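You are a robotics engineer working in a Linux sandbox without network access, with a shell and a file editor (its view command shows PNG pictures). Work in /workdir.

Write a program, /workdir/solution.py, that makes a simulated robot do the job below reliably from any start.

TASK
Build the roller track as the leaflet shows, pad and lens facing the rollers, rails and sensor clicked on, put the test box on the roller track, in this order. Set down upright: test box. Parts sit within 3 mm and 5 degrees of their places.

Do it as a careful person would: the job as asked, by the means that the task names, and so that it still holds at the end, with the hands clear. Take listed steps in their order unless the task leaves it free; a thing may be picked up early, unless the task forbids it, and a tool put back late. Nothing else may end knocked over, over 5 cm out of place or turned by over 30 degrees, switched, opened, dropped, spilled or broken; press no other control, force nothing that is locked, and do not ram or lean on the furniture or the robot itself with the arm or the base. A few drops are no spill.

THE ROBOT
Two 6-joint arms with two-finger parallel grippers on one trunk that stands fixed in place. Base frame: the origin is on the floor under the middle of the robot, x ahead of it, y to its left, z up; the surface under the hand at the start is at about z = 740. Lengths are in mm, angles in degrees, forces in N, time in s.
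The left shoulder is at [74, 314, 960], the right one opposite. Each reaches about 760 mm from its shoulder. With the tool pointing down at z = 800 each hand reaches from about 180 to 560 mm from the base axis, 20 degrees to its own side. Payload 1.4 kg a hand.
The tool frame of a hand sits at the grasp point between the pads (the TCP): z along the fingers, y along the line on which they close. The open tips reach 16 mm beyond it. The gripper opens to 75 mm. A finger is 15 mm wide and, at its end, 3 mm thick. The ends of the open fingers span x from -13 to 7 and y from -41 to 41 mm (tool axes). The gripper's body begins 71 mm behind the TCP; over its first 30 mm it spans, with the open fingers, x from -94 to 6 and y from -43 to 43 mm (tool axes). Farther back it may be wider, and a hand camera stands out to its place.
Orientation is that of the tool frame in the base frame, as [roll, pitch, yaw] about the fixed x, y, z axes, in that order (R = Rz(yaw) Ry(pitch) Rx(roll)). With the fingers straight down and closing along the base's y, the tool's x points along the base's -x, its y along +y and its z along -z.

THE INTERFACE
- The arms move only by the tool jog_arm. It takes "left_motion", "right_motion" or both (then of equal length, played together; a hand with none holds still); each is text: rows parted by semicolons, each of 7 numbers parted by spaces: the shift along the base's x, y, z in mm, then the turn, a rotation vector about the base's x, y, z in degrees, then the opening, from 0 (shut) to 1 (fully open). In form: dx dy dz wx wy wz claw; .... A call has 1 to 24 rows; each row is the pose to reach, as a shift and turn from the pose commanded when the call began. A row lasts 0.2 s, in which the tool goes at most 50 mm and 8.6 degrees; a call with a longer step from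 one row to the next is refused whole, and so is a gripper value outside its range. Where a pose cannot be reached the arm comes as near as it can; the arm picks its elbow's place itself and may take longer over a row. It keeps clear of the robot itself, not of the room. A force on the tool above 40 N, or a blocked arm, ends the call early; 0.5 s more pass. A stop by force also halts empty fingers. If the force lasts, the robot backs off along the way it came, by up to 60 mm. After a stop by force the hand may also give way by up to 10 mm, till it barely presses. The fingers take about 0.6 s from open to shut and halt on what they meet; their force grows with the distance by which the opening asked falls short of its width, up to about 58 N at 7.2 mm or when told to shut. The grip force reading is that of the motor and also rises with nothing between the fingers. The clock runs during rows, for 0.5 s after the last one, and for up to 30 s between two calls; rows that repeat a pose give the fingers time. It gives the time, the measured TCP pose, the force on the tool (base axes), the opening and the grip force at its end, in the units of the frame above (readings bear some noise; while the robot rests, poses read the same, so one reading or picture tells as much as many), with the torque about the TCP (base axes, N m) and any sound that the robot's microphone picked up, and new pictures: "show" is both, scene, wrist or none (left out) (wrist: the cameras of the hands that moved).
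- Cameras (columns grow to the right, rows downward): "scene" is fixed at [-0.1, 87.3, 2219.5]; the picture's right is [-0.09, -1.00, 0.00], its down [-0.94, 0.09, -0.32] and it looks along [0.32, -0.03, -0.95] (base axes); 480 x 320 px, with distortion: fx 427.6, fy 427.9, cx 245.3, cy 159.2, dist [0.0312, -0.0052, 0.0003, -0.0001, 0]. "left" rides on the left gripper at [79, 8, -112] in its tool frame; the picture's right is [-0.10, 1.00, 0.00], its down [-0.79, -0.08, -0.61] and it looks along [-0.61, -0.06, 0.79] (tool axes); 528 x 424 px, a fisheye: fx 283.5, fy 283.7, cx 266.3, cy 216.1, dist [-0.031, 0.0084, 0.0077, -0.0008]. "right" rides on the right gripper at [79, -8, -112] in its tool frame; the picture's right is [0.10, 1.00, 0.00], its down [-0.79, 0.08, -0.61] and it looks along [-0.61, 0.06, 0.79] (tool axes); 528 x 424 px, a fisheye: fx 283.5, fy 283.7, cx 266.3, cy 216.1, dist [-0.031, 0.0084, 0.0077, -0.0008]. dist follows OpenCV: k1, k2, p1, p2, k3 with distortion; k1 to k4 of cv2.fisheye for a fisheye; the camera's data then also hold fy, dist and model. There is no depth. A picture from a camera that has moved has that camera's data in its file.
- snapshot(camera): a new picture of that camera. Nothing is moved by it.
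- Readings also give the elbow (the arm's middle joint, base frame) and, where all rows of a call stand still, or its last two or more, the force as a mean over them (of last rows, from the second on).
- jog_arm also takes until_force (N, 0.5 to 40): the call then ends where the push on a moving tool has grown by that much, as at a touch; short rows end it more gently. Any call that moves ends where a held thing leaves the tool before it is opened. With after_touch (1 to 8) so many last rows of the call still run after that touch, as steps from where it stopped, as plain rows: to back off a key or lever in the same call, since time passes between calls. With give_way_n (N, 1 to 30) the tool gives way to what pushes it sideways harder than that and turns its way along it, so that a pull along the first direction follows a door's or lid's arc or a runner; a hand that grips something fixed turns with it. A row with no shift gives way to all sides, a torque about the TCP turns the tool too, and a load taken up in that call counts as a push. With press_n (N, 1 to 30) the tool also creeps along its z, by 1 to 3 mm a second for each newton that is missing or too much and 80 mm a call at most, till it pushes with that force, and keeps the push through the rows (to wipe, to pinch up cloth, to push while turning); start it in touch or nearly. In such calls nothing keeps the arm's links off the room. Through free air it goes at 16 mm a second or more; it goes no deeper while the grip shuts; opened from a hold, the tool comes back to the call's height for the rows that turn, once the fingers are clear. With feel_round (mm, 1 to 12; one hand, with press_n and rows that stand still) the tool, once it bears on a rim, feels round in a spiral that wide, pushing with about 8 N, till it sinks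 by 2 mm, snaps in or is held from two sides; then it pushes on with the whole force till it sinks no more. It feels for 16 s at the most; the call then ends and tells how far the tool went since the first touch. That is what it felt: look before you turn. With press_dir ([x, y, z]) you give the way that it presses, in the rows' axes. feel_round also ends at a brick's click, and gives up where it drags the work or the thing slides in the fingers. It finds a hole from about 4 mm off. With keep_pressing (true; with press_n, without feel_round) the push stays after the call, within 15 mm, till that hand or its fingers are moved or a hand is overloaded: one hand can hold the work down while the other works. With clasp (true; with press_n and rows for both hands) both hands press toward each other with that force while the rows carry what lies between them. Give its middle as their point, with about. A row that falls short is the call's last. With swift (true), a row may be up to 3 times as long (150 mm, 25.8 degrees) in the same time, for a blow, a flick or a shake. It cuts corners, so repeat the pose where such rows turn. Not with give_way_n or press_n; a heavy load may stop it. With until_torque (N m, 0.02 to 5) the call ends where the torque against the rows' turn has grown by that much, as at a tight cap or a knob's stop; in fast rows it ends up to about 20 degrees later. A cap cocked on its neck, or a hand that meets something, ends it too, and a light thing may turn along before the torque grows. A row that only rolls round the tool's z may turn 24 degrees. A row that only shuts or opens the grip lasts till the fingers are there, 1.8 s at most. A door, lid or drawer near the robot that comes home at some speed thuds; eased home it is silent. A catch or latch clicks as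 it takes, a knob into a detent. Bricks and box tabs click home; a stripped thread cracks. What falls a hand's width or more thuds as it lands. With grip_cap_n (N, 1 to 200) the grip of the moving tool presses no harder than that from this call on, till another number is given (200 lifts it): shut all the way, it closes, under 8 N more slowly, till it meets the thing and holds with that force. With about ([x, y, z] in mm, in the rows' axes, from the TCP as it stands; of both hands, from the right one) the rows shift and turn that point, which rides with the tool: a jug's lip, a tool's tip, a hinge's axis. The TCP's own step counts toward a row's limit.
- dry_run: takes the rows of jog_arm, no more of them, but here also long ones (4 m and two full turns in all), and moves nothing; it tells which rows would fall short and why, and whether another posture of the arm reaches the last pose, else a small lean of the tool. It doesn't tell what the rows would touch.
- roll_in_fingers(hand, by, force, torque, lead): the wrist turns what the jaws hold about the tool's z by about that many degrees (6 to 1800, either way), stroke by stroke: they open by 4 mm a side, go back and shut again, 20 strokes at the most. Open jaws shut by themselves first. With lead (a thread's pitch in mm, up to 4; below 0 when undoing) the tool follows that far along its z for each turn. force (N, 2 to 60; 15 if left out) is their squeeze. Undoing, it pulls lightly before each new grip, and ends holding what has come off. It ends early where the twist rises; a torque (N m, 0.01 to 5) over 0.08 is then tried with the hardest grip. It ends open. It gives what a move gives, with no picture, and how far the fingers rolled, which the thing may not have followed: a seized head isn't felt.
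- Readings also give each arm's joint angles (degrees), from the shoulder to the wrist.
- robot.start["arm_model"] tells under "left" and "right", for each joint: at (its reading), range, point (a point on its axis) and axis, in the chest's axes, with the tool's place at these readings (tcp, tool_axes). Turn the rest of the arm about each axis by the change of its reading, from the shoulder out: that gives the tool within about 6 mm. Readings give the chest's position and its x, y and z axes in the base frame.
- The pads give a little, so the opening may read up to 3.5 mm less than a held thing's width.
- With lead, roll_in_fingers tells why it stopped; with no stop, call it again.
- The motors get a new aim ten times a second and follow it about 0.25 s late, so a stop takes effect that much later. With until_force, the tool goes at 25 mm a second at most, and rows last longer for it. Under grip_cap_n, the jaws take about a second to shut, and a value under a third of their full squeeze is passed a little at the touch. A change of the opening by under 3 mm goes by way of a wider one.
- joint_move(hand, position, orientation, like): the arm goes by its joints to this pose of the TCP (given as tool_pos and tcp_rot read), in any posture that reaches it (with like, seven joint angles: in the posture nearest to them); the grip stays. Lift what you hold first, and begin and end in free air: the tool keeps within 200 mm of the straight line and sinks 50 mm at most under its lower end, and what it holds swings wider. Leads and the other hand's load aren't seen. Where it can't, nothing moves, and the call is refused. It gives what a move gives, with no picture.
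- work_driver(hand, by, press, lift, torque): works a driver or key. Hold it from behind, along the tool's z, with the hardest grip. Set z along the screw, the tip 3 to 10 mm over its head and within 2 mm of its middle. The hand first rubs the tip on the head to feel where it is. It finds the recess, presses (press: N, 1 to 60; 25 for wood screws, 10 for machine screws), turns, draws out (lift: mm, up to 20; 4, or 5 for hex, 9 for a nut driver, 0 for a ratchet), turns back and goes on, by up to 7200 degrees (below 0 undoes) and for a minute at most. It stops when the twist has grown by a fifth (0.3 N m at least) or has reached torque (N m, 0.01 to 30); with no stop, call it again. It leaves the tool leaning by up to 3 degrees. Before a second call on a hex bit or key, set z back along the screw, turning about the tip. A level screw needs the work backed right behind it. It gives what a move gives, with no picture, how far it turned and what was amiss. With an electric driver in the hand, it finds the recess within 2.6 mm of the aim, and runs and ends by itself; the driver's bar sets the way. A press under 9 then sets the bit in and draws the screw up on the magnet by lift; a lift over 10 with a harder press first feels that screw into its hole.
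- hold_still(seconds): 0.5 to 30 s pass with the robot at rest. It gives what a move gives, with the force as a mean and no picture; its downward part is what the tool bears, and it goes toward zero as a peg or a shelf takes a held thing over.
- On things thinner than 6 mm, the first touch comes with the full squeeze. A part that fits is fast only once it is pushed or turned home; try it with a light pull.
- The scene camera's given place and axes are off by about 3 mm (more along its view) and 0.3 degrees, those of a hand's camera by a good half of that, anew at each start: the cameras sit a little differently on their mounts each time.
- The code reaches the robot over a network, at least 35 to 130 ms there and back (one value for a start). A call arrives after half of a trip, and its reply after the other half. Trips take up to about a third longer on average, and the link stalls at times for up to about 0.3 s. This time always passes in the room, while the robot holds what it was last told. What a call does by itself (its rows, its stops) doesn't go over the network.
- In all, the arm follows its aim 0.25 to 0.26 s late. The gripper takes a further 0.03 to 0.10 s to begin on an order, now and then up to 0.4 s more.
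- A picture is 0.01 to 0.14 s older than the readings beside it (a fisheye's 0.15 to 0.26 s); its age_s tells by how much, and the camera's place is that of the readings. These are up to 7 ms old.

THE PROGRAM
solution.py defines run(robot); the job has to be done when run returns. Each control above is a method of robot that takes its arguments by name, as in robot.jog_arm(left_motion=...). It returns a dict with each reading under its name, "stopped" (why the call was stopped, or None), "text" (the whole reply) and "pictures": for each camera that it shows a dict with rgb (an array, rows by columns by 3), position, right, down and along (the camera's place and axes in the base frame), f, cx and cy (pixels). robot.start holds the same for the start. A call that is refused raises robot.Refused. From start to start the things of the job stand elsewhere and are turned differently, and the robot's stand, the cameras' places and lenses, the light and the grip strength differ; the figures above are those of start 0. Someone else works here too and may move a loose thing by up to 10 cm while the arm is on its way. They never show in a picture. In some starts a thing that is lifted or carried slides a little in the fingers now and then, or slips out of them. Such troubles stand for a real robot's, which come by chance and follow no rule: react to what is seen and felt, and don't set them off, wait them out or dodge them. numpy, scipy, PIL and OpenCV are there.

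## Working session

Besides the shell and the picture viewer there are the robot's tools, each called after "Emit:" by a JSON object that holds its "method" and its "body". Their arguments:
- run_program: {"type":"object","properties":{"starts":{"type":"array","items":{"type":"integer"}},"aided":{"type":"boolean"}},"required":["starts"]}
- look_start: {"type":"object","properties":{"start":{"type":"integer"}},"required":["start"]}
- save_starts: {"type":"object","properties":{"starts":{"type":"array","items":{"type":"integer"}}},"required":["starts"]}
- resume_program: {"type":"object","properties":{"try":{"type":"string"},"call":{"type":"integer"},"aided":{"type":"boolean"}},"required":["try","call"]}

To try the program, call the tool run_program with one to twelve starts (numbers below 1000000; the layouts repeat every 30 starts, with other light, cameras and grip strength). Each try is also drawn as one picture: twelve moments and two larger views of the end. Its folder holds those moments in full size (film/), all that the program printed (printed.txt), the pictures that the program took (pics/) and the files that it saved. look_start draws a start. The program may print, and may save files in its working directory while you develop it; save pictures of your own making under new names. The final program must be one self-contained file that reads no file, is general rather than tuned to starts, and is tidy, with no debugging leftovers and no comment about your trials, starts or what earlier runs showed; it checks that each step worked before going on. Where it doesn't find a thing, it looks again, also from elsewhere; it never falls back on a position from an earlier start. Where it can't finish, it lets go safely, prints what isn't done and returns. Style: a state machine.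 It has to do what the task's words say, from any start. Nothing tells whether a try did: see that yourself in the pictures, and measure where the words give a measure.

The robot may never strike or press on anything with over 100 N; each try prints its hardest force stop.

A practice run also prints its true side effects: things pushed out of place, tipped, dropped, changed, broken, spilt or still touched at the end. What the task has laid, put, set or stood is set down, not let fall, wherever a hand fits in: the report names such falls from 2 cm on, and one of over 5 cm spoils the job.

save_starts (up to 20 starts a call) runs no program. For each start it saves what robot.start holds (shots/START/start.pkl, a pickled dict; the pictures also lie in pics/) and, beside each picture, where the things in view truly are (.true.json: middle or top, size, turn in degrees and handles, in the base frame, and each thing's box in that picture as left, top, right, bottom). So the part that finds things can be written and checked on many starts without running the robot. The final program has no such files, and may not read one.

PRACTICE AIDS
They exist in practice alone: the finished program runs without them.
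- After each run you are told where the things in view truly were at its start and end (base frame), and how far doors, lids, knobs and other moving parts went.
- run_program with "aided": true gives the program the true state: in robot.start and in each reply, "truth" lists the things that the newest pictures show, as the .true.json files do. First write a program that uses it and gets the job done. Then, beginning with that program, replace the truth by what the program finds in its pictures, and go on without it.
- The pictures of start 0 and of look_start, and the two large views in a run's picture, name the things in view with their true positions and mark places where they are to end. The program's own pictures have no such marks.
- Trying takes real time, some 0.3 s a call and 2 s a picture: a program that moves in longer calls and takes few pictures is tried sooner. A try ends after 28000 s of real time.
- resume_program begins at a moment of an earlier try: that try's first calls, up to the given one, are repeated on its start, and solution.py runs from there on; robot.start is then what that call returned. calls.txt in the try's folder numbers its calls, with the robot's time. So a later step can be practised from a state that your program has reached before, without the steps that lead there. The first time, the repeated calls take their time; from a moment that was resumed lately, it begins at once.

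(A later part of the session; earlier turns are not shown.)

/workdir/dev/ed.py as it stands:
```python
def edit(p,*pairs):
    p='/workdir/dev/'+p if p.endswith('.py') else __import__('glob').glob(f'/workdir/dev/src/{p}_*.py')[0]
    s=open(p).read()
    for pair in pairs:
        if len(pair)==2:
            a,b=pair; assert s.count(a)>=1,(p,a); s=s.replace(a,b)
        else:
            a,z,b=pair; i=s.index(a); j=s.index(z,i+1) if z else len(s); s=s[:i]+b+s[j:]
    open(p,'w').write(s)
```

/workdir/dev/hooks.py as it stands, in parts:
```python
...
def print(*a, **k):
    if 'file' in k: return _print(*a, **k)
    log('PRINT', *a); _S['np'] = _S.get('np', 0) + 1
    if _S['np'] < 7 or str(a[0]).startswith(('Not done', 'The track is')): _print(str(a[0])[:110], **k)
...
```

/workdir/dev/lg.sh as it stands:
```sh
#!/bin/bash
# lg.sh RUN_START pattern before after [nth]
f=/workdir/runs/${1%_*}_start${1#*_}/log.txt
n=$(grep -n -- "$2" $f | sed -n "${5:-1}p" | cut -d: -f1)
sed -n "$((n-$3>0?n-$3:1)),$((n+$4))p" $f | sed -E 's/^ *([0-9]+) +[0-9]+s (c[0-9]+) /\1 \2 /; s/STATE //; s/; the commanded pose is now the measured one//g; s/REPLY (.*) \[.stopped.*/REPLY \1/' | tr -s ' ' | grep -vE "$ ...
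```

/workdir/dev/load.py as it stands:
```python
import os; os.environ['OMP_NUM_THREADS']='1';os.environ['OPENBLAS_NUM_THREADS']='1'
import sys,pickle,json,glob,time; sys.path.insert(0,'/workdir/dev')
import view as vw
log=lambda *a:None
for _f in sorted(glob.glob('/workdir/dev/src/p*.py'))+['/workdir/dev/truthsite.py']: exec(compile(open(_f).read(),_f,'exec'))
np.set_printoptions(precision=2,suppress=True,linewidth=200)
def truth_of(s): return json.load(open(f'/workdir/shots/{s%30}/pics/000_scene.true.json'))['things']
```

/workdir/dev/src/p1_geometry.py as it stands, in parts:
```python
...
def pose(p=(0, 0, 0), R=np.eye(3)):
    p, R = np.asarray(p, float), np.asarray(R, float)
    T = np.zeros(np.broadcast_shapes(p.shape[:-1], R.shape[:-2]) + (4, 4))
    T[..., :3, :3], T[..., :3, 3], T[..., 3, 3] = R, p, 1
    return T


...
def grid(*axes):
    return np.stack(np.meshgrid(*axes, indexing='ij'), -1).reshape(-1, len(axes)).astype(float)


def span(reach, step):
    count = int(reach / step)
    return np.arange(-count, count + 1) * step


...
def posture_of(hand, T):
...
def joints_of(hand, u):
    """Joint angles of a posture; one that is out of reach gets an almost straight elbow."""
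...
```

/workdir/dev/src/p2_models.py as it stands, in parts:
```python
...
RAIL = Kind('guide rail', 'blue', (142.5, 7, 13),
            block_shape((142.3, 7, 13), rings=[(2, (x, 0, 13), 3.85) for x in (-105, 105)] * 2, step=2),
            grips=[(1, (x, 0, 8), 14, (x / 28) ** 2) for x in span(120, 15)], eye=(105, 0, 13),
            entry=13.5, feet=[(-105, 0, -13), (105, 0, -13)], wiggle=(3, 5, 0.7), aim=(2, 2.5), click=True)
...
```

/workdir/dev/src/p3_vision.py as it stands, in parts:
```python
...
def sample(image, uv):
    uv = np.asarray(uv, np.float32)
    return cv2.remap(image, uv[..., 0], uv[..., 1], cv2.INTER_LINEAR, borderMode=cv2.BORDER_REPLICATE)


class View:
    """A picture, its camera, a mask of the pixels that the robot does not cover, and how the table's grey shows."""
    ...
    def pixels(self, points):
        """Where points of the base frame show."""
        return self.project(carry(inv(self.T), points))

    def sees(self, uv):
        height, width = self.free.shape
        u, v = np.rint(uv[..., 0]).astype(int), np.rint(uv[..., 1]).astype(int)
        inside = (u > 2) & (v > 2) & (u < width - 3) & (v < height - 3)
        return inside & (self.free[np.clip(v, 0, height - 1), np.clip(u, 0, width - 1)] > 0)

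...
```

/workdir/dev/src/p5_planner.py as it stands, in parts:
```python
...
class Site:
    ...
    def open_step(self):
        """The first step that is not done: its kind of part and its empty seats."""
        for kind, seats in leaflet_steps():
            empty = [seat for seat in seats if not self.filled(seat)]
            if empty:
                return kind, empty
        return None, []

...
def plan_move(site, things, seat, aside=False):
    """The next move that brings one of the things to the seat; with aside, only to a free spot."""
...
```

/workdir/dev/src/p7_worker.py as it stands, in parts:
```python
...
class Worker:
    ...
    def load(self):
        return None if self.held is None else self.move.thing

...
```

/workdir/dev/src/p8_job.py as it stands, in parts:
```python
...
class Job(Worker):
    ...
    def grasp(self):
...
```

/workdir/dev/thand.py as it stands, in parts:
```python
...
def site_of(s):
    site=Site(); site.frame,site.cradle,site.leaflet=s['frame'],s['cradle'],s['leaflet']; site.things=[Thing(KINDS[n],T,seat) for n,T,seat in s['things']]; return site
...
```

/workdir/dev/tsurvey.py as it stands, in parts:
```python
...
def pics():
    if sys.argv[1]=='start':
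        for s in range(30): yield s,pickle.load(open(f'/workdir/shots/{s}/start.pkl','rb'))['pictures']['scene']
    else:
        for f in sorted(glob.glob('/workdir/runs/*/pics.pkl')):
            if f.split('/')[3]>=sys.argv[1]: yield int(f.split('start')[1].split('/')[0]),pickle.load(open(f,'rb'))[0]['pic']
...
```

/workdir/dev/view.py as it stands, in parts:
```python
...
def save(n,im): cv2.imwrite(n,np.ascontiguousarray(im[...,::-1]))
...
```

Emit:
{"method": "run_program", "body": {"starts": [57,58,76,89,62,79,70,63,64,68,82,84], "aided": true}}

```text
start 57: the program ran to its end; ended at 649 s after 413 calls; force stops 0; side effects: none; picture: runs/019_start57/film.png
truly, at the start (base frame, mm): track roller middle [349.0, 332.0, 766.0], turned 152.0 degrees; track roller middle [387.0, 313.0, 766.0], turned 152.0 degrees; track roller middle [461.0, 274.0, 766.0], turned 152.0 degrees; track roller middle [498.0, 254.0, 766.0], turned 152.0 degrees; track roller middle [536.0, 235.0, 766.0], turned 152.0 degrees; brake roller middle [424.0, 293.0, 766.0], turned 152.0 degrees; track roller middle [573.0, 216.0, 766.0], turned 152.0 degrees; end stop middle [360.0, -401.0, 771.0], turned 159.0 degrees; guide rail middle [268.0, -74.0, 753.0], turned -94.0 degrees; guide rail middle [318.0, -68.0, 753.0], turned -93.0 degrees; photo sensor middle [367.0, -265.0, 765.0], turned 108.0 degrees; test box middle [507.0, -331.0, 775.0], turned 150.0 degrees; roller track top [455.0, -41.0, 796.0], turned -90.0 degrees; roller cradle middle [460.0, 274.0, 754.0], turned -118.0 degrees
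truly, at the end (base frame, mm): track roller middle [454.0, 1.0, 784.0], turned -90.0 degrees; track roller middle [454.0, -167.0, 784.0], turned -90.0 degrees; track roller middle [455.0, -83.0, 784.0], turned -90.0 degrees; track roller middle [455.0, -41.0, 784.0], turned 90.0 degrees; track roller middle [455.0, 43.0, 784.0], turned 90.0 degrees; brake roller middle [453.0, -125.0, 784.0], turned 90.0 degrees; track roller middle [454.0, 85.0, 784.0], turned 90.0 degrees; end stop middle [454.0, -200.0, 799.0], turned -90.0 degrees; guide rail middle [388.0, -41.0, 811.0], turned -90.0 degrees; guide rail middle [522.0, -41.0, 811.0], turned -90.0 degrees; photo sensor middle [555.0, -104.0, 823.0], turned -90.0 degrees; test box middle [455.0, -43.0, 831.0], turned -89.0 degrees; roller track top [455.0, -41.0, 796.0], turned -90.0 degrees
The end stop is not in its place.
The track is built and the test box is on it.

start 58: the program ran to its end; ended at 671 s after 414 calls; force stops 0; side effects: none; picture: runs/019_start58/film.png
truly, at the start (base frame, mm): track roller middle [327.0, 342.0, 766.0], turned -160.0 degrees; track roller middle [366.0, 356.0, 766.0], turned -160.0 degrees; track roller middle [445.0, 384.0, 766.0], turned -160.0 degrees; track roller middle [485.0, 398.0, 766.0], turned -160.0 degrees; track roller middle [524.0, 412.0, 766.0], turned -160.0 degrees; brake roller middle [406.0, 370.0, 766.0], turned -160.0 degrees; track roller middle [564.0, 426.0, 766.0], turned -160.0 degrees; end stop middle [352.0, -330.0, 771.0], turned 109.0 degrees; guide rail middle [274.0, 46.0, 753.0], turned 86.0 degrees; guide rail middle [480.0, -216.0, 753.0], turned -12.0 degrees; photo sensor middle [448.0, 114.0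, 765.0], turned 170.0 degrees; test box middle [570.0, -329.0, 775.0], turned 4.0 degrees; roller track top [455.0, 59.0, 796.0], turned -90.0 degrees; roller cradle middle [445.0, 384.0, 754.0], turned -70.0 degrees
truly, at the end (base frame, mm): track roller middle [453.0, -67.0, 784.0], turned -90.0 degrees; track roller middle [454.0, 17.0, 784.0], turned -90.0 degrees; track roller middle [454.0, 59.0, 784.0], turned -90.0 degrees; track roller middle [454.0, 101.0, 784.0], turned -90.0 degrees; track roller middle [455.0, 143.0, 784.0], turned -90.0 degrees; brake roller middle [453.0, -25.0, 784.0], turned -90.0 degrees; track roller middle [457.0, 185.0, 784.0], turned -90.0 degrees; end stop middle [455.0, -100.0, 799.0], turned -90.0 degrees; guide rail middle [522.0, 59.0, 811.0], turned 90.0 degrees; guide rail middle [388.0, 59.0, 811.0], turned 90.0 degrees; photo sensor middle [555.0, -4.0, 823.0], turned -91.0 degrees; test box middle [457.0, 58.0, 831.0], turned 90.0 degrees
The track is built and the test box is on it.

start 76: the program ran to its end; ended at 849 s after 499 calls; force stops 0; side effects: none; picture: runs/019_start76/film.png
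truly, at the start (base frame, mm): track roller middle [373.0, 321.0, 766.0], turned -166.0 degrees; track roller middle [414.0, 331.0, 766.0], turned -166.0 degrees; track roller middle [495.0, 351.0, 766.0], turned -166.0 degrees; track roller middle [536.0, 361.0, 766.0], turned -166.0 degrees; track roller middle [577.0, 372.0, 766.0], turned -166.0 degrees; brake roller middle [455.0, 341.0, 766.0], turned -166.0 degrees; track roller middle [618.0, 382.0, 766.0], turned -166.0 degrees; end stop middle [415.0, -355.0, 771.0], turned 61.0 degrees; guide rail middle [282.0, -75.0, 753.0], turned -91.0 degrees; guide rail middle [353.0, 1.0, 753.0], turned -79.0 degrees; photo sensor middle [645.0, -38.0, 765.0], turned 148.0 degrees; test box middle [484.0, -220.0, 775.0], turned 16.0 degrees; roller track top [505.0, 9.0, 796.0], turned -90.0 degrees; roller cradle middle [495.0, 351.0, 754.0], turned -76.0 degrees
truly, at the end (base frame, mm): track roller middle [504.0, -117.0, 784.0], turned -90.0 degrees; track roller middle [504.0, -33.0, 784.0], turned -90.0 degrees; track roller middle [504.0, 9.0, 784.0], turned -90.0 degrees; track roller middle [504.0, 51.0, 784.0], turned -90.0 degrees; track roller middle [504.0, 93.0, 784.0], turned -90.0 degrees; brake roller middle [503.0, -75.0, 784.0], turned -90.0 degrees; track roller middle [505.0, 135.0, 784.0], turned -90.0 degrees; end stop middle [506.0, -150.0, 799.0], turned -90.0 degrees; guide rail middle [438.0, 9.0, 811.0], turned -90.0 degrees; guide rail middle [572.0, 9.0, 811.0], turned -90.0 degrees; photo sensor middle [605.0, -54.0, 823.0], turned -89.0 degrees; test box middle [505.0, 8.0, 831.0], turned 90.0 degrees; roller track top [505.0, 9.0, 796.0], turned -90.0 degrees
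The track is built and the test box is on it.

start 89: the program ran to its end; ended at 376 s after 224 calls; force stops 0; side effects: none; picture: runs/019_start89/film.png
truly, at the start (base frame, mm): track roller middle [289.0, 465.0, 766.0], turned 167.0 degrees; track roller middle [330.0, 456.0, 766.0], turned 167.0 degrees; track roller middle [412.0, 438.0, 766.0], turned 167.0 degrees; track roller middle [453.0, 429.0, 766.0], turned 167.0 degrees; track roller middle [494.0, 419.0, 766.0], turned 167.0 degrees; brake roller middle [371.0, 447.0, 766.0], turned 167.0 degrees; track roller middle [535.0, 410.0, 766.0], turned 167.0 degrees; end stop middle [452.0, -152.0, 771.0], turned -4.0 degrees; guide rail middle [179.0, 125.0, 753.0], turned -91.0 degrees; guide rail middle [248.0, 113.0, 753.0], turned -75.0 degrees; photo sensor middle [209.0, -151.0, 765.0], turned 66.0 degrees; test box middle [314.0, -155.0, 775.0], turned 23.0 degrees; roller track top [405.0, 109.0, 796.0], turned -90.0 degrees; roller cradle middle [411.0, 438.0, 754.0], turned -103.0 degrees
truly, at the end (base frame, mm): track roller middle [405.0, -17.0, 784.0], turned 90.0 degrees; track roller middle [403.0, 67.0, 784.0], turned 90.0 degrees; track roller middle [404.0, 109.0, 784.0], turned 90.0 degrees; track roller middle [405.0, 151.0, 784.0], turned 90.0 degrees; track roller middle [405.0, 193.0, 784.0], turned 90.0 degrees; brake roller middle [404.0, 25.0, 784.0], turned 90.0 degrees; track roller middle [404.0, 235.0, 784.0], turned 90.0 degrees; end stop middle [452.0, -152.0, 771.0], turned -4.0 degrees; guide rail middle [179.0, 125.0, 753.0], turned -91.0 degrees; guide rail middle [472.0, 109.0, 811.0], turned -90.0 degrees; photo sensor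 middle [209.0, -151.0, 765.0], turned 66.0 degrees; test box middle [314.0, -155.0, 775.0], turned 23.0 degrees; roller track top [405.0, 109.0, 796.0], turned -90.0 degrees; roller cradle middle [412.0, 438.0, 754.0], turned -103.0 degrees
There is no way to place the guide rail.
Not done: guide rail, end stop, photo sensor, test box

start 62: the program ran to its end; ended at 759 s after 488 calls; force stops 0; side effects: none; picture: runs/019_start62/film.png
truly, at the start (base frame, mm): track roller middle [375.0, 442.0, 766.0], turned 173.0 degrees; track roller middle [417.0, 437.0, 766.0], turned 173.0 degrees; track roller middle [500.0, 427.0, 766.0], turned 173.0 degrees; track roller middle [542.0, 422.0, 766.0], turned 173.0 degrees; track roller middle [584.0, 417.0, 766.0], turned 173.0 degrees; brake roller middle [458.0, 432.0, 766.0], turned 173.0 degrees; track roller middle [625.0, 412.0, 766.0], turned 173.0 degrees; end stop middle [754.0, -204.0, 771.0], turned -119.0 degrees; guide rail middle [347.0, 89.0, 753.0], turned -95.0 degrees; guide rail middle [437.0, 109.0, 753.0], turned -89.0 degrees; photo sensor middle [548.0, -211.0, 765.0], turned 97.0 degrees; test box middle [416.0, -203.0, 775.0], turned -104.0 degrees; roller track top [555.0, 109.0, 796.0], turned -90.0 degrees; roller cradle middle [499.0, 427.0, 754.0], turned -97.0 degrees
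truly, at the end (base frame, mm): track roller middle [554.0, -17.0, 784.0], turned -90.0 degrees; track roller middle [554.0, 67.0, 784.0], turned 90.0 degrees; track roller middle [554.0, 109.0, 784.0], turned -90.0 degrees; track roller middle [555.0, 151.0, 784.0], turned 90.0 degrees; track roller middle [555.0, 193.0, 784.0], turned 90.0 degrees; brake roller middle [553.0, 25.0, 784.0], turned 90.0 degrees; track roller middle [555.0, 235.0, 784.0], turned 90.0 degrees; end stop middle [554.0, -50.0, 799.0], turned -90.0 degrees; guide rail middle [622.0, 109.0, 811.0], turned -90.0 degrees; guide rail middle [488.0, 109.0, 811.0], turned -90.0 degrees; photo sensor middle [655.0, 46.0, 823.0], turned -89.0 degrees; test box middle [555.0, 112.0, 831.0], turned -90.0 degrees
The end stop is not in its place.
The track is built and the test box is on it.

start 79: the program ran to its end; ended at 678 s after 431 calls; force stops 0; side effects: none; picture: runs/019_start79/film.png
truly, at the start (base frame, mm): track roller middle [406.0, 358.0, 766.0], turned 162.0 degrees; track roller middle [446.0, 345.0, 766.0], turned 162.0 degrees; track roller middle [525.0, 319.0, 766.0], turned 162.0 degrees; track roller middle [565.0, 306.0, 766.0], turned 162.0 degrees; track roller middle [605.0, 293.0, 766.0], turned 162.0 degrees; brake roller middle [486.0, 332.0, 766.0], turned 162.0 degrees; track roller middle [645.0, 280.0, 766.0], turned 162.0 degrees; end stop middle [481.0, -248.0, 771.0], turned -23.0 degrees; guide rail middle [301.0, -45.0, 753.0], turned 79.0 degrees; guide rail middle [378.0, -16.0, 753.0], turned -89.0 degrees; photo sensor middle [354.0, -370.0, 765.0], turned -18.0 degrees; test box middle [354.0, -282.0, 775.0],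 turned 20.0 degrees; roller track top [505.0, 9.0, 796.0], turned -90.0 degrees; roller cradle middle [525.0, 319.0, 754.0], turned -108.0 degrees
truly, at the end (base frame, mm): track roller middle [504.0, -117.0, 784.0], turned -90.0 degrees; track roller middle [505.0, -33.0, 784.0], turned -90.0 degrees; track roller middle [504.0, 9.0, 784.0], turned 90.0 degrees; track roller middle [505.0, 51.0, 784.0], turned 90.0 degrees; track roller middle [504.0, 93.0, 784.0], turned 90.0 degrees; brake roller middle [503.0, -75.0, 784.0], turned 90.0 degrees; track roller middle [505.0, 134.0, 784.0], turned 90.0 degrees; end stop middle [505.0, -150.0, 799.0], turned -90.0 degrees; guide rail middle [438.0, 9.0, 811.0], turned 90.0 degrees; guide rail middle [572.0, 9.0, 811.0], turned -90.0 degrees; photo sensor middle [605.0, -54.0, 823.0], turned -90.0 degrees; test box middle [506.0, 8.0, 831.0], turned 90.0 degrees; roller track top [505.0, 9.0, 796.0], turned -90.0 degrees
find_pins: the rail does not find its pins
The track is built and the test box is on it.

start 70: the program ran to its end; ended at 1376 s after 611 calls; force stops 0; side effects: none; picture: runs/019_start70/film.png
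truly, at the start (base frame, mm): track roller middle [395.0, 388.0, 766.0], turned -158.0 degrees; track roller middle [434.0, 403.0, 766.0], turned -158.0 degrees; track roller middle [512.0, 435.0, 766.0], turned -158.0 degrees; track roller middle [551.0, 450.0, 766.0], turned -158.0 degrees; track roller middle [590.0, 466.0, 766.0], turned -158.0 degrees; brake roller middle [473.0, 419.0, 766.0], turned -158.0 degrees; track roller middle [629.0, 481.0, 766.0], turned -158.0 degrees; end stop middle [463.0, -184.0, 771.0], turned 16.0 degrees; guide rail middle [305.0, -14.0, 753.0], turned -92.0 degrees; guide rail middle [369.0, 80.0, 753.0], turned -92.0 degrees; photo sensor middle [650.0, 37.0, 765.0], turned 175.0 degrees; test box middle [473.0, -366.0, 775.0], turned 163.0 degrees; roller track top [505.0, 109.0, 796.0], turned -90.0 degrees; roller cradle middle [511.0, 434.0, 754.0], turned -68.0 degrees
truly, at the end (base frame, mm): track roller middle [505.0, -17.0, 784.0], turned -90.0 degrees; track roller middle [504.0, 67.0, 784.0], turned -90.0 degrees; track roller middle [504.0, 109.0, 784.0], turned -90.0 degrees; track roller middle [504.0, 151.0, 784.0], turned 90.0 degrees; track roller middle [505.0, 193.0, 784.0], turned -90.0 degrees; brake roller middle [504.0, 25.0, 784.0], turned -90.0 degrees; track roller middle [505.0, 235.0, 784.0], turned 90.0 degrees; end stop middle [438.0, -177.0, 748.0], turned 11.0 degrees; guide rail middle [572.0, 109.0, 811.0], turned -90.0 degrees; guide rail middle [438.0, 109.0, 811.0], turned -90.0 degrees; photo sensor middle [650.0, 37.0, 765.0], turned 175.0 degrees; test box middle [473.0, -366.0, 775.0], turned 163.0 degrees; roller track top [505.0, 109.0, 796.0], turned -90.0 degrees
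grasp: the grip is 0.2 mm wide, not 14
grasp: the grip is 0.0 mm wide, not 14
grasp: the grip is 0.0 mm wide, not 18
inspect: the end stop is not where it was
approach: the end stop is not where it was
inspect: the end stop is not where it was
Not done: end stop, photo sensor, test box

start 63: the program ran to its end; ended at 636 s after 381 calls; force stops 0; side effects: none; picture: runs/019_start63/film.png
truly, at the start (base frame, mm): track roller middle [276.0, 257.0, 766.0], turned -173.0 degrees; track roller middle [318.0, 261.0, 766.0], turned -173.0 degrees; track roller middle [401.0, 271.0, 766.0], turned -173.0 degrees; track roller middle [443.0, 276.0, 766.0], turned -173.0 degrees; track roller middle [484.0, 281.0, 766.0], turned -173.0 degrees; brake roller middle [359.0, 266.0, 766.0], turned -173.0 degrees; track roller middle [526.0, 285.0, 766.0], turned -173.0 degrees; end stop middle [559.0, -302.0, 771.0], turned -64.0 degrees; guide rail middle [248.0, -70.0, 753.0], turned 73.0 degrees; guide rail middle [316.0, 148.0, 753.0], turned 178.0 degrees; photo sensor middle [278.0, -421.0, 765.0], turned 57.0 degrees; test box middle [265.0, -296.0, 775.0], turned 163.0 degrees; roller track top [405.0, -41.0, 796.0], turned -90.0 degrees; roller cradle middle [400.0, 271.0, 754.0], turned -83.0 degrees
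truly, at the end (base frame, mm): track roller middle [404.0, 85.0, 784.0], turned 90.0 degrees; track roller middle [406.0, -41.0, 784.0], turned -90.0 degrees; track roller middle [404.0, 1.0, 784.0], turned -90.0 degrees; track roller middle [403.0, -167.0, 784.0], turned -90.0 degrees; track roller middle [405.0, -83.0, 784.0], turned -90.0 degrees; brake roller middle [403.0, -125.0, 784.0], turned -90.0 degrees; track roller middle [404.0, 43.0, 784.0], turned -90.0 degrees; end stop middle [405.0, -200.0, 799.0], turned -90.0 degrees; guide rail middle [472.0, -41.0, 811.0], turned 90.0 degrees; guide rail middle [338.0, -41.0, 811.0], turned 90.0 degrees; photo sensor middle [505.0, -104.0, 823.0], turned -89.0 degrees; test box middle [405.0, -42.0, 831.0], turned -90.0 degrees; roller track top [405.0, -41.0, 796.0], turned -90.0 degrees
The track is built and the test box is on it.

start 64: the program ran to its end; ended at 678 s after 404 calls; force stops 0; side effects: none; picture: runs/019_start64/film.png
truly, at the start (base frame, mm): track roller middle [247.0, 192.0, 766.0], turned -174.0 degrees; track roller middle [288.0, 197.0, 766.0], turned -174.0 degrees; track roller middle [372.0, 206.0, 766.0], turned -174.0 degrees; track roller middle [413.0, 211.0, 766.0], turned -174.0 degrees; track roller middle [455.0, 215.0, 766.0], turned -174.0 degrees; brake roller middle [330.0, 201.0, 766.0], turned -174.0 degrees; track roller middle [497.0, 220.0, 766.0], turned -174.0 degrees; end stop middle [531.0, -401.0, 771.0], turned 28.0 degrees; guide rail middle [210.0, -167.0, 753.0], turned -92.0 degrees; guide rail middle [255.0, -74.0, 753.0], turned 92.0 degrees; photo sensor middle [401.0, -129.0, 765.0], turned 174.0 degrees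; test box middle [381.0, -446.0, 775.0], turned 14.0 degrees; roller track top [405.0, -91.0, 796.0], turned -90.0 degrees; roller cradle middle [371.0, 206.0, 754.0], turned -84.0 degrees
truly, at the end (base frame, mm): track roller middle [404.0, 35.0, 784.0], turned -90.0 degrees; track roller middle [403.0, -7.0, 784.0], turned -90.0 degrees; track roller middle [403.0, -217.0, 784.0], turned -90.0 degrees; track roller middle [403.0, -49.0, 784.0], turned -90.0 degrees; track roller middle [404.0, -133.0, 784.0], turned -90.0 degrees; brake roller middle [403.0, -175.0, 784.0], turned 90.0 degrees; track roller middle [404.0, -91.0, 784.0], turned -90.0 degrees; end stop middle [405.0, -250.0, 799.0], turned -90.0 degrees; guide rail middle [338.0, -91.0, 811.0], turned -90.0 degrees; guide rail middle [472.0, -91.0, 811.0], turned 90.0 degrees; photo sensor middle [505.0, -154.0, 823.0], turned -91.0 degrees; test box middle [404.0, -92.0, 831.0], turned 90.0 degrees; roller track top [405.0, -91.0, 796.0], turned -90.0 degrees
The track is built and the test box is on it.

start 68: the program ran to its end; ended at 631 s after 387 calls; force stops 0; side effects: none; picture: runs/019_start68/film.png
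truly, at the start (base frame, mm): track roller middle [293.0, 257.0, 766.0], turned 172.0 degrees; track roller middle [334.0, 251.0, 766.0], turned 172.0 degrees; track roller middle [418.0, 240.0, 766.0], turned 172.0 degrees; track roller middle [459.0, 235.0, 766.0], turned 172.0 degrees; track roller middle [501.0, 229.0, 766.0], turned 172.0 degrees; brake roller middle [376.0, 246.0, 766.0], turned 172.0 degrees; track roller middle [543.0, 224.0, 766.0], turned 172.0 degrees; end stop middle [301.0, -364.0, 771.0], turned -12.0 degrees; guide rail middle [242.0, -46.0, 753.0], turned 87.0 degrees; guide rail middle [293.0, -18.0, 753.0], turned -87.0 degrees; photo sensor middle [565.0, -260.0, 765.0], turned -38.0 degrees; test box middle [413.0, -504.0, 775.0], turned -46.0 degrees; roller track top [455.0, -41.0, 796.0], turned -90.0 degrees; roller cradle middle [417.0, 241.0, 754.0], turned -98.0 degrees
truly, at the end (base frame, mm): track roller middle [455.0, 85.0, 784.0], turned -90.0 degrees; track roller middle [453.0, -167.0, 784.0], turned -90.0 degrees; track roller middle [454.0, -83.0, 784.0], turned -90.0 degrees; track roller middle [453.0, -41.0, 784.0], turned -90.0 degrees; track roller middle [455.0, 1.0, 784.0], turned -90.0 degrees; brake roller middle [453.0, -125.0, 784.0], turned -90.0 degrees; track roller middle [455.0, 43.0, 784.0], turned 90.0 degrees; end stop middle [456.0, -201.0, 799.0], turned -90.0 degrees; guide rail middle [388.0, -41.0, 811.0], turned 90.0 degrees; guide rail middle [522.0, -41.0, 811.0], turned -90.0 degrees; photo sensor middle [555.0, -104.0, 823.0], turned -90.0 degrees; test box middle [454.0, -41.0, 831.0], turned 90.0 degrees; roller track top [455.0, -41.0, 796.0], turned -90.0 degrees
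The track is built and the test box is on it.

start 82: the program ran to its end; ended at 668 s after 399 calls; force stops 0; side effects: none; picture: runs/019_start82/film.png
truly, at the start (base frame, mm): track roller middle [289.0, 126.0, 766.0], turned -161.0 degrees; track roller middle [329.0, 139.0, 766.0], turned -161.0 degrees; track roller middle [408.0, 167.0, 766.0], turned -161.0 degrees; track roller middle [448.0, 181.0, 766.0], turned -161.0 degrees; track roller middle [488.0, 194.0, 766.0], turned -161.0 degrees; brake roller middle [369.0, 153.0, 766.0], turned -161.0 degrees; track roller middle [528.0, 208.0, 766.0], turned -161.0 degrees; end stop middle [312.0, -541.0, 771.0], turned 150.0 degrees; guide rail middle [250.0, -143.0, 753.0], turned -87.0 degrees; guide rail middle [329.0, -185.0, 753.0], turned -85.0 degrees; photo sensor middle [579.0, -163.0, 765.0], turned -131.0 degrees; test box middle [429.0, -521.0, 775.0], turned 113.0 degrees; roller track top [455.0, -141.0, 796.0], turned -90.0 degrees; roller cradle middle [408.0, 167.0, 754.0], turned -71.0 degrees
truly, at the end (base frame, mm): track roller middle [455.0, -183.0, 784.0], turned 90.0 degrees; track roller middle [454.0, -267.0, 784.0], turned 90.0 degrees; track roller middle [454.0, -141.0, 784.0], turned -90.0 degrees; track roller middle [454.0, -99.0, 784.0], turned -90.0 degrees; track roller middle [454.0, -57.0, 784.0], turned -90.0 degrees; brake roller middle [454.0, -225.0, 784.0], turned 90.0 degrees; track roller middle [454.0, -15.0, 784.0], turned -90.0 degrees; end stop middle [456.0, -300.0, 799.0], turned -90.0 degrees; guide rail middle [522.0, -141.0, 811.0], turned -90.0 degrees; guide rail middle [388.0, -141.0, 811.0], turned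 90.0 degrees; photo sensor middle [555.0, -204.0, 823.0], turned -90.0 degrees; test box middle [455.0, -143.0, 831.0], turned -90.0 degrees; roller track top [455.0, -141.0, 796.0], turned -90.0 degrees
grasp: the grip is 0.1 mm wide, not 14
grasp: the right arm stopped: stopped in row 5 (right hand): the held thing left the tool; the commanded pose 
The track is built and the test box is on it.

start 84: the program ran to its end; ended at 677 s after 397 calls; force stops 0; side effects: none; picture: runs/019_start84/film.png
truly, at the start (base frame, mm): track roller middle [205.0, 213.0, 766.0], turned 178.0 degrees; track roller middle [247.0, 212.0, 766.0], turned 178.0 degrees; track roller middle [331.0, 209.0, 766.0], turned 178.0 degrees; track roller middle [373.0, 208.0, 766.0], turned 178.0 degrees; track roller middle [415.0, 207.0, 766.0], turned 178.0 degrees; brake roller middle [289.0, 210.0, 766.0], turned 178.0 degrees; track roller middle [457.0, 205.0, 766.0], turned 178.0 degrees; end stop middle [476.0, -414.0, 771.0], turned 168.0 degrees; guide rail middle [378.0, 82.0, 753.0], turned -171.0 degrees; guide rail middle [266.0, -192.0, 753.0], turned -91.0 degrees; photo sensor middle [205.0, -204.0, 765.0], turned -105.0 degrees; test box middle [321.0, -419.0, 775.0], turned 92.0 degrees; roller track top [405.0, -91.0, 796.0], turned -90.0 degrees; roller cradle middle [330.0, 209.0, 754.0], turned -92.0 degrees; leaflet middle [696.0, -161.0, 873.0], turned -86.0 degrees
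truly, at the end (base frame, mm): track roller middle [404.0, 35.0, 784.0], turned 90.0 degrees; track roller middle [407.0, -7.0, 784.0], turned -90.0 degrees; track roller middle [403.0, -217.0, 784.0], turned -90.0 degrees; track roller middle [404.0, -49.0, 784.0], turned -90.0 degrees; track roller middle [404.0, -133.0, 784.0], turned -90.0 degrees; brake roller middle [403.0, -175.0, 784.0], turned -90.0 degrees; track roller middle [403.0, -91.0, 784.0], turned -90.0 degrees; end stop middle [407.0, -250.0, 799.0], turned -90.0 degrees; guide rail middle [338.0, -91.0, 811.0], turned -90.0 degrees; guide rail middle [472.0, -91.0, 811.0], turned -90.0 degrees; photo sensor middle [505.0, -154.0, 823.0], turned -90.0 degrees; test box middle [405.0, -91.0, 831.0], turned -90.0 degrees; roller track top [405.0, -91.0, 796.0], turned -90.0 degrees
approach: the photo sensor is not where it was
The track is built and the test box is on it.
```

```bash
cd /workdir/dev; X='fit n|colour' W=190 ./lg.sh 019_70 "grip is" 8 50 | head -70; echo; X='fit n|colour' W=190 ./lg.sh 019_82 "grip is" 6 26
```

```text
417 c243 p58 grasp
423 c247 p59 hover [-0.8 1.7 -3.2 -0.3 -0. -0.2]
426 c248 p59 down [-1.3 2. -1.7 -0.5 -0.1 0. ]
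429 c250 p59
429 c250 p59 PRINT grasp: the grip is 0.2 mm wide, not 14
429 c250 p59 recover
431 c252 p59 look_again
438 c255 p60 choose
438 c255 p60 approach guide rail right seat [369. 82.3 753. ] [439.6 107.9 811. ] tool [ 0. 0.4 -0.9] [-0. 0.4 -0.9] grasp [-45. 0. 8.] [ 0.4 0. -0.9]
452 c259 p61 grasp
460 c264 p62 hover [-1.7 -0.6 -1.3 -0.3 -0.1 0.1]
463 c265 p62 down [-1. 0.5 -0.7 -0. 0.1 -0.1]
466 c267 p62
466 c267 p62 PRINT grasp: the grip is 0.0 mm wide, not 14
466 c267 p62 recover
468 c269 p62 look_again
480 c273 p63 choose
480 c273 p63 approach guide rail left seat [366.4 77. 753. ] [439.6 107.9 811. ] tool [-0. -0.4 -0.9] [ 0. -0.4 -0.9] grasp [-30. 0. 8.] [ 0.4 0. -0.9]
488 c276 p64 grasp
493 c280 p65 hover [ 0.9 -0.5 -2. 0.2 0.5 -0.3]
496 c281 p65 down [-0.6 1.9 -0.7 -0.1 0.1 0.1]
499 c283 p65 bring
502 c286 p66 feet [ 2.2 -1.7 47.4] [ 2. -1.9 38.7] turn [-0.1 2.4 -0.1]
502 c286 p66 align

364 c225 p53 hover [-0.2 -1.3 -0.4 0.5 -0.2 -0.3]
368 c226 p53 down [ 0.2 -0.9 -0.7 0.1 0. -0.1]
370 c228 p53
370 c228 p53 PRINT grasp: the grip is 0.1 mm wide, not 14
370 c228 p53 recover
373 c230 p53 look_again
379 c233 p54 choose
379 c233 p54 hemmed photo sensor 4 False
379 c233 p54 approach guide rail right seat [ 249. -152.7 753. ] [ 521. -149.6 811. ] tool [ 0. 0. -1.] [ 0. 0. -1.] grasp [-30. 0. 8.] [ 0. 0. -1.]
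389 c236 p55 grasp
394 c240 p56 hover [-0. -1.5 -0.3 0.5 -0.1 0.1]
396 c241 p56 down [-0.5 -1. -1. -0.1 -0.1 0. ]
399 c243 p56 bring
403 c246 p57 feet [ 3.1 -2.1 45.6] [ 3.1 -0.7 46.7] turn [ 0.1 -0.3 0.4]
403 c246 p57 align
```

```bash
cd /workdir/dev; sed -n '247,252p;264,268p' ../runs/019_start70/calls.txt | cut -c1-330; python3 - <<'E'
import pickle
for r,ii in (('019_start70',(58,59,60,61,62,63)),('019_start82',(52,53,54))):
  P=pickle.load(open(f'/workdir/runs/{r}/pics.pkl','rb'))
  for i in ii: print(r,i,[(o['centre'],o['yaw'],o['tilt']) for o in P[i]['truth'] if o['name']=='guide rail'])
E
grep -n "PRINT\|REPLY" ../runs/019_start70/log.txt | cut -c1-170 | head -24; grep -n "PRINT\|REPLY" ../runs/019_start82/log.txt | cut -c1-170
```

```text
247 423.1 s snapshot
248 425.9 s jog_arm
249 427.4 s jog_arm
250 429.0 s jog_arm
251 430.1 s jog_arm
252 431.4 s jog_arm
264 460.4 s snapshot
265 463.3 s jog_arm
266 464.4 s jog_arm
267 466.0 s jog_arm
268 467.0 s jog_arm
019_start70 58 [([572.0, 109.0, 811.0], -90.0, 0), ([369.0, 80.0, 753.0], -92.0, 0)]
019_start70 59 [([572.0, 109.0, 811.0], -90.0, 0), ([369.0, 80.0, 753.0], -92.0, 0)]
019_start70 60 [([572.0, 109.0, 811.0], -90.0, 0), ([367.0, 83.0, 753.0], -92.0, 0)]
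019_start70 61 [([572.0, 109.0, 811.0], -90.0, 0), ([367.0, 83.0, 753.0], -92.0, 0)]
019_start70 62 [([572.0, 109.0, 811.0], -90.0, 0), ([367.0, 83.0, 753.0], -92.0, 0)]
019_start70 63 [([572.0, 109.0, 811.0], -90.0, 0), ([364.0, 78.0, 753.0], -93.0, 0)]
019_start82 52 [([250.0, -143.0, 753.0], -87.0, 0), ([329.0, -185.0, 753.0], -85.0, 0)]
019_start82 53 [([250.0, -143.0, 753.0], -87.0, 0), ([329.0, -185.0, 753.0], -85.0, 0)]
019_start82 54 [([250.0, -143.0, 753.0], -87.0, 0), ([327.0, -192.0, 753.0], -85.0, 0)]
324:  395  802s c233 p56 REPLY None ['heard: snap']
346:  429  862s c250 p59 PRINT grasp: the grip is 0.2 mm wide, not 14
368:  466  912s c267 p62 PRINT grasp: the grip is 0.0 mm wide, not 14
408:  518 1005s c293 p68 REPLY None ['heard: snap']
431:  551 1063s c311 p71 PRINT grasp: the grip is 0.0 mm wide, not 18
460:  582 1125s c325 p75 PRINT inspect: the end stop is not where it was
503:  638 1251s c343 p79 PRINT approach: the end stop is not where it was
532:  674 1326s c356 p83 PRINT inspect: the end stop is not where it was
564:  709 1383s c370 p87 PRINT inspect: the end stop is not where it was
607:  757 1451s c387 p91 PRINT approach: the end stop is not where it was
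636:  797 1497s c402 p95 PRINT inspect: the end stop is not where it was
657:  814 1518s c408 p97 PRINT inspect: the end stop is not where it was
700:  857 1574s c421 p101 PRINT approach: the end stop is not where it was
729:  895 1621s c437 p105 PRINT inspect: the end stop is not where it was
750:  916 1647s c443 p107 PRINT inspect: the end stop is not where it was
794:  969 1712s c459 p111 PRINT approach: the end stop is not where it was
823: 1003 1751s c473 p115 PRINT inspect: the end stop is not where it was
855: 1036 1789s c486 p119 PRINT inspect: the end stop is not where it was
898: 1090 1846s c504 p123 PRINT approach: the end stop is not where it was
923: 1119 1879s c515 p126 PRINT approach: the end stop is not where it was
953: 1150 1915s c530 p130 PRINT inspect: the end stop is not where it was
974: 1172 1940s c539 p132 PRINT inspect: the end stop is not where it was
1017: 1222 1998s c557 p136 PRINT approach: the end stop is not where it was
1046: 1261 2037s c573 p140 PRINT inspect: the end stop is not where it was
306:  370  738s c228 p53 PRINT grasp: the grip is 0.1 mm wide, not 14
345:  420  834s c253 p59 REPLY None ['heard: snap']
385:  471  931s c279 p65 REPLY None ['heard: snap']
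468:  555 1103s c328 p76 REPLY None ['heard: snap']
493:  583 1163s c346 p80 REPLY stopped in row 5 (right hand): the held thing left the tool; the commanded pose is now the measured one []
495:  583 1163s c346 p80 PRINT grasp: the right arm stopped: stopped in row 5 (right hand): the held thing left the tool; the commanded pose is now the measured one
571:  668 1335s c399 p93 PRINT The track is built and the test box is on it.
```

```bash
cd /workdir/dev; python3 - <<'E'
import pickle
P=pickle.load(open(f'/workdir/runs/019_start70/pics.pkl','rb'))
for i in (70,71,72,73,74): print(i,P[i]['cam'],P[i]['step'],[o for o in P[i]['truth'] if o['name']=='end stop'])
P=pickle.load(open(f'/workdir/runs/019_start89/pics.pkl','rb'))
print(len(P),[ (n,T[:3,3].round(1)) for n,T,s in P[-1]['state']['things'] if 'rail' in n],P[-1]['state']['frame'][:3,3])
P=pickle.load(open(f'/workdir/runs/014_start4/pics.pkl','rb'))
last=None
for i,p in enumerate(P):
    t=[(o['centre'],o['yaw'],o.get('tilt')) for o in p['truth'] or [] if o['name']=='guide rail' and o['centre'][2]<750]
    if t and t!=last: print('4:',i,p['cam'],p['step'],t); last=t
E
grep -n "found" ../runs/019_start89/log.txt | cut -c1-120; python3 pp.py 019_70:71:raw 019_70:72:raw 019_70:73:raw 019_89:1:raw 019_70:74:raw 019_89:2:raw
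```

```text
70 right approach [{'name': 'end stop', 'centre': [463.0, -184.0, 771.0], 'size': [18.0, 152.0, 62.0], 'yaw': 16.0, 'tilt': 0, 'foot_top_z': [740.0, 802.0]}]
71 right grasp [{'name': 'end stop', 'centre': [463.0, -184.0, 771.0], 'size': [18.0, 152.0, 62.0], 'yaw': 16.0, 'tilt': 0, 'foot_top_z': [740.0, 802.0]}]
72 right look_again [{'name': 'end stop', 'centre': [438.0, -177.0, 748.0], 'size': [18.0, 152.0, 62.0], 'yaw': 11.0, 'tilt': 84, 'foot_top_z': [736.0, 761.0]}]
73 right look_again [{'name': 'end stop', 'centre': [438.0, -177.0, 748.0], 'size': [18.0, 152.0, 62.0], 'yaw': 11.0, 'tilt': 84, 'foot_top_z': [736.0, 761.0]}]
74 scene survey [{'name': 'end stop', 'centre': [438.0, -177.0, 748.0], 'size': [18.0, 152.0, 62.0], 'yaw': 11.0, 'tilt': 84, 'foot_top_z': [736.0, 761.0]}]
54 [('guide rail', array([465.5, 102. , 811. ])), ('guide rail', array([171.5, 119.3, 753. ]))] [398.45275656 102.27655018 740.        ]
4: 73 right look_again [([270.0, -75.0, 747.0], 94.0, 90)]
2:    8   11s c3 p0 found guide rail 0.71 [240.5 108.3] 105
3:    8   11s c3 p0 found guide rail 0.71 [171.5 119.3] 89
4:    8   11s c3 p0 found end stop 0.53 [ 446.5 -159.7] 175
5:    8   12s c3 p0 found test box 0.59 [ 305.5 -162.7] 22
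6:    8   12s c3 p0 found photo sensor 0.56 [ 200.5 -157.7] 12
```

View /tmp/a.png

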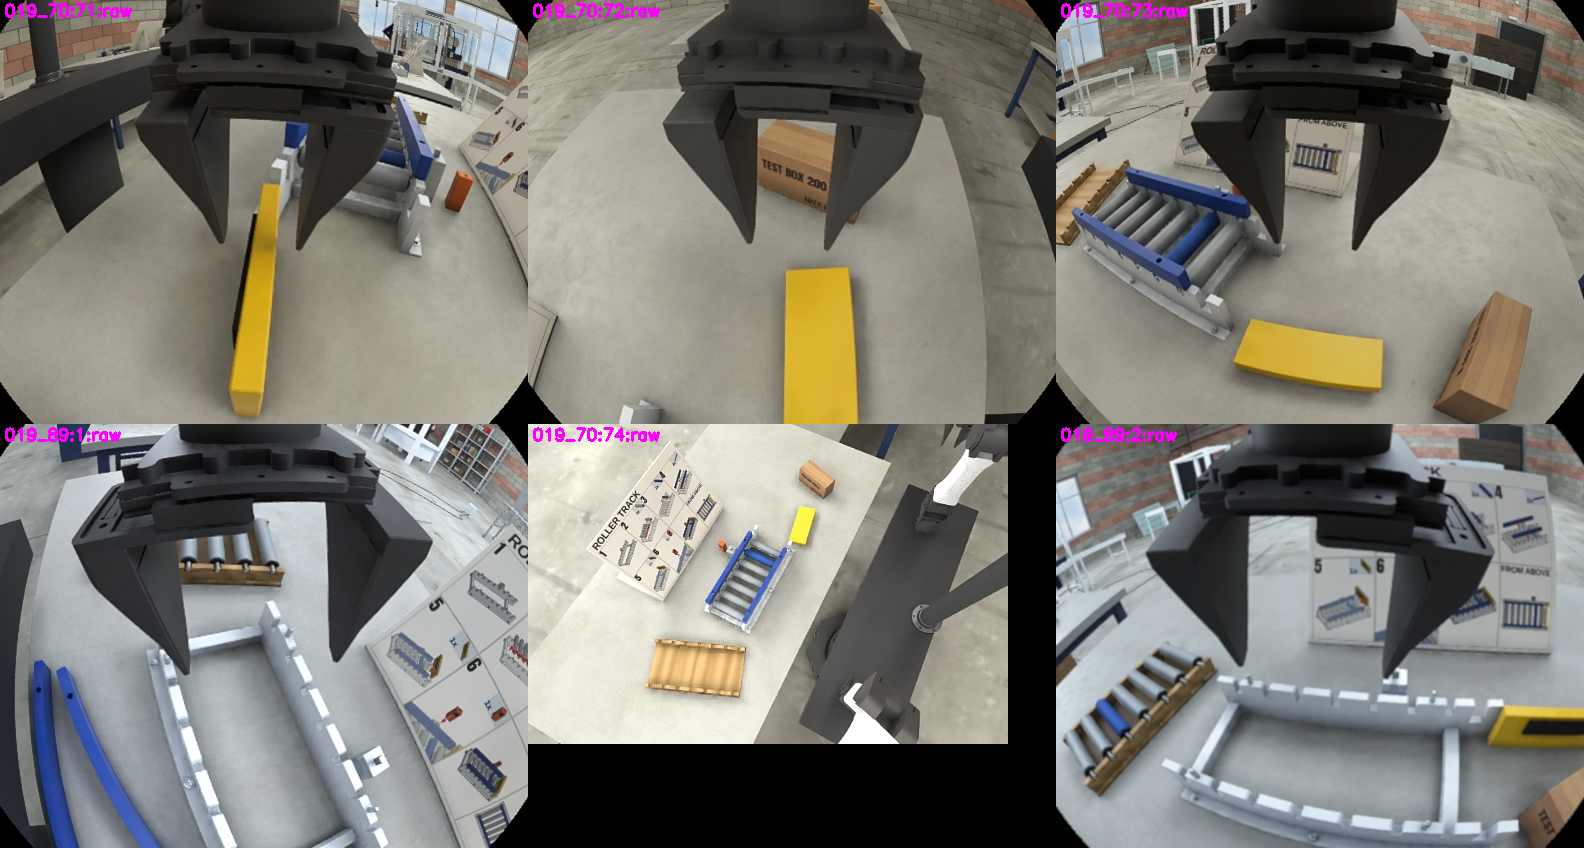

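```bash
cd /workdir/dev; cat > t.py <<'E'
from thand import *
import glob
# fit the plate's top rectangle in many parked scene pictures
from scipy.optimize import minimize
V=[View(pickle.load(open(f,'rb'))[0]['pic']) for f in sorted(glob.glob('/workdir/runs/019*/pics.pkl'))]
best=[]
for z in range(760,900,5):
  for x in range(90,190,2):
    sc=0
    for v in V:
        a=v.pixels(grid([x-3],span(200,10),[z]));b=v.pixels(grid([x+3],span(200,10),[z]))
        sc+=np.median((sample(v.smooth,b[None])-sample(v.smooth,a[None]))[0].mean(1))
    best.append((sc/len(V),x,z))
print(sorted(best)[-8:]); print(np.array([v.T[:3,3] for v in V]).round())
E
python3 t.py
```

```text
[(np.float32(13.259139), 166, 810), (np.float32(13.291833), 164, 815), (np.float32(13.384738), 164, 795), (np.float32(13.548032), 162, 800), (np.float32(13.693423), 162, 795), (np.float32(14.413705), 164, 800), (np.float32(14.446759), 164, 810), (np.float32(15.007271), 164, 805)]
[[  77. -144. 2199.]
 [ 104.  535. 2157.]
 [ 216.  193. 1894.]
 [ 300. -817. 1411.]
 [ -26.   -4. 1811.]
 [ 194. -242. 1910.]
 [ 236.  441. 1848.]
 [ 110.  363. 2159.]
 [ 138. -194. 1766.]
 [  36.  322. 2179.]
 [  98. -200. 1832.]
 [  10.  403. 2182.]]
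```

```bash
cd /workdir/dev; cat > t.py <<'E'
from thand import *
import glob
ims=[]
for f in sorted(glob.glob('/workdir/runs/019*/pics.pkl')):
    v=View(pickle.load(open(f,'rb'))[0]['pic'])
    xs=np.arange(300,-250,-3.);ys=np.arange(600,-600,-3.)
    uv=v.pixels(grid(xs,ys,[845]).reshape(len(xs),len(ys),3))
    im=sample(v.rgb,uv)*v.sees(uv)[...,None].astype('u1')
    for y in (-450,450): im[::4,int((600-y)/3)]=(255,0,0)
    im[int((300-150)/3),::4]=(255,0,0)
    im=np.ascontiguousarray(im); cv2.putText(im,f.split('/')[3][9:]+' %d %d %d'%tuple(v.T[:3,3]),(4,16),0,.55,(255,0,255),2); ims.append(im)
vw.save('/tmp/a.png',vw.grid(ims,4))
E
python3 t.py
```

```text
(no output)
```

View /tmp/a.png

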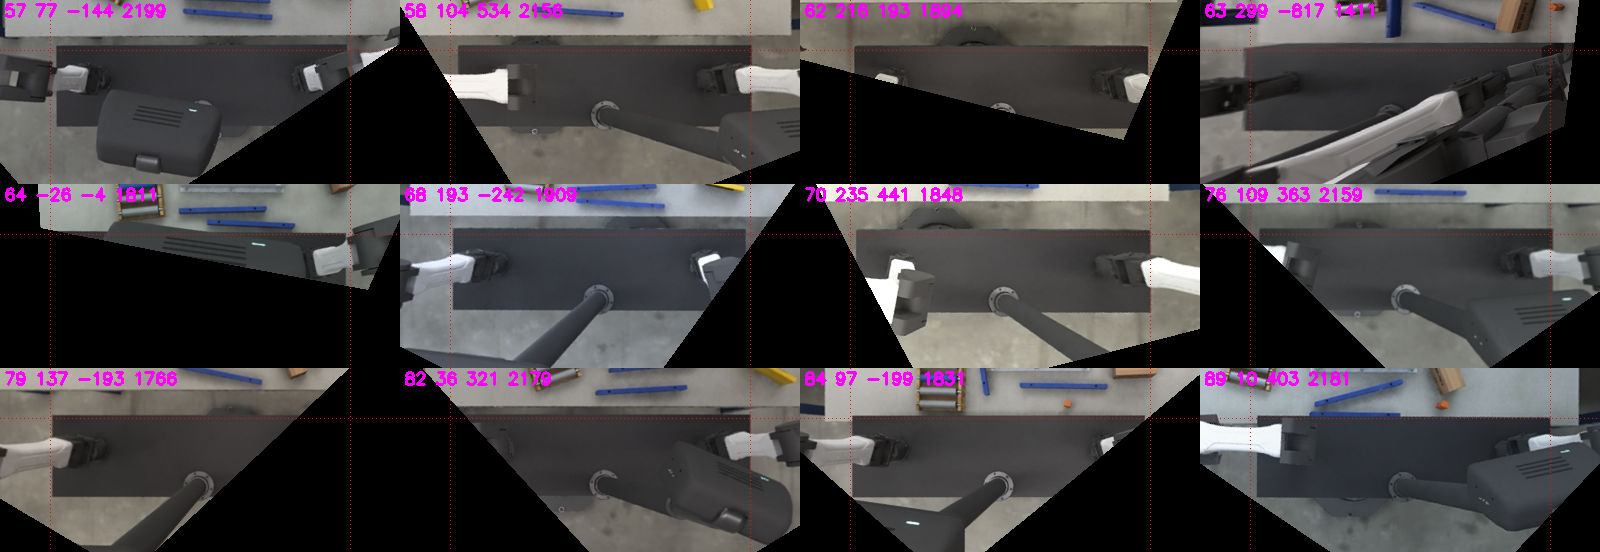

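```bash
cd /workdir/dev; cat > e.py <<'E'
from ed import edit
edit('p5',("else span(22, 11), span(28","else span(33 if kind is RAIL else 22, 11), span(28"),
("ROBOT_SOLIDS = [((-50, 0, 645), (200, 450, 200), 0)","ROBOT_SOLIDS = [((-48, 0, 655), (200, 435, 200), 0)"))
E
python3 e.py; cat > t.py <<'E'
from thand import *
P=pickle.load(open('/workdir/runs/019_start89/pics.pkl','rb'))
for dx in (0,7,14):
    site=site_of(P[-1]['state']); k,seats=site.open_step() if 0 else (RAIL,[pose((0,-67,71))])
    t=min((t for t in site.things if t.kind is RAIL),key=lambda t:t.T[0,3]); t.T=pose((dx,0,0))@t.T
    t0=time.time(); m,c=plan_move(site,[t],seats[0])
    print(dx,c,time.time()-t0,m and (m.hand,m.seat is not None,(t.T@m.pick)[:3,2],(t.T@m.pick)[:3,3],m.grasp[:3,3],joints_of(m.hand,posture_of(m.hand,t.T@m.pick))))
E
python3 t.py
```

```text
0 1000.0 14.881698846817017 None
7 71.00096061376408 11.676286697387695 ('left', True, array([-0.37,  0.01, -0.93]), array([179.5 , 179.27, 764.67]), array([-60.,   0.,   8.]), array([ 42.49,  24.29, 136.22,  36.33,  75.63, -50.65]))
14 58.61785471767646 9.810713529586792 ('left', True, array([-0.37,  0.01, -0.93]), array([186.5 , 179.27, 764.67]), array([-60.,   0.,   8.]), array([ 41.41,  25.09, 134.82,  37.19,  75.95, -51.71]))
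```

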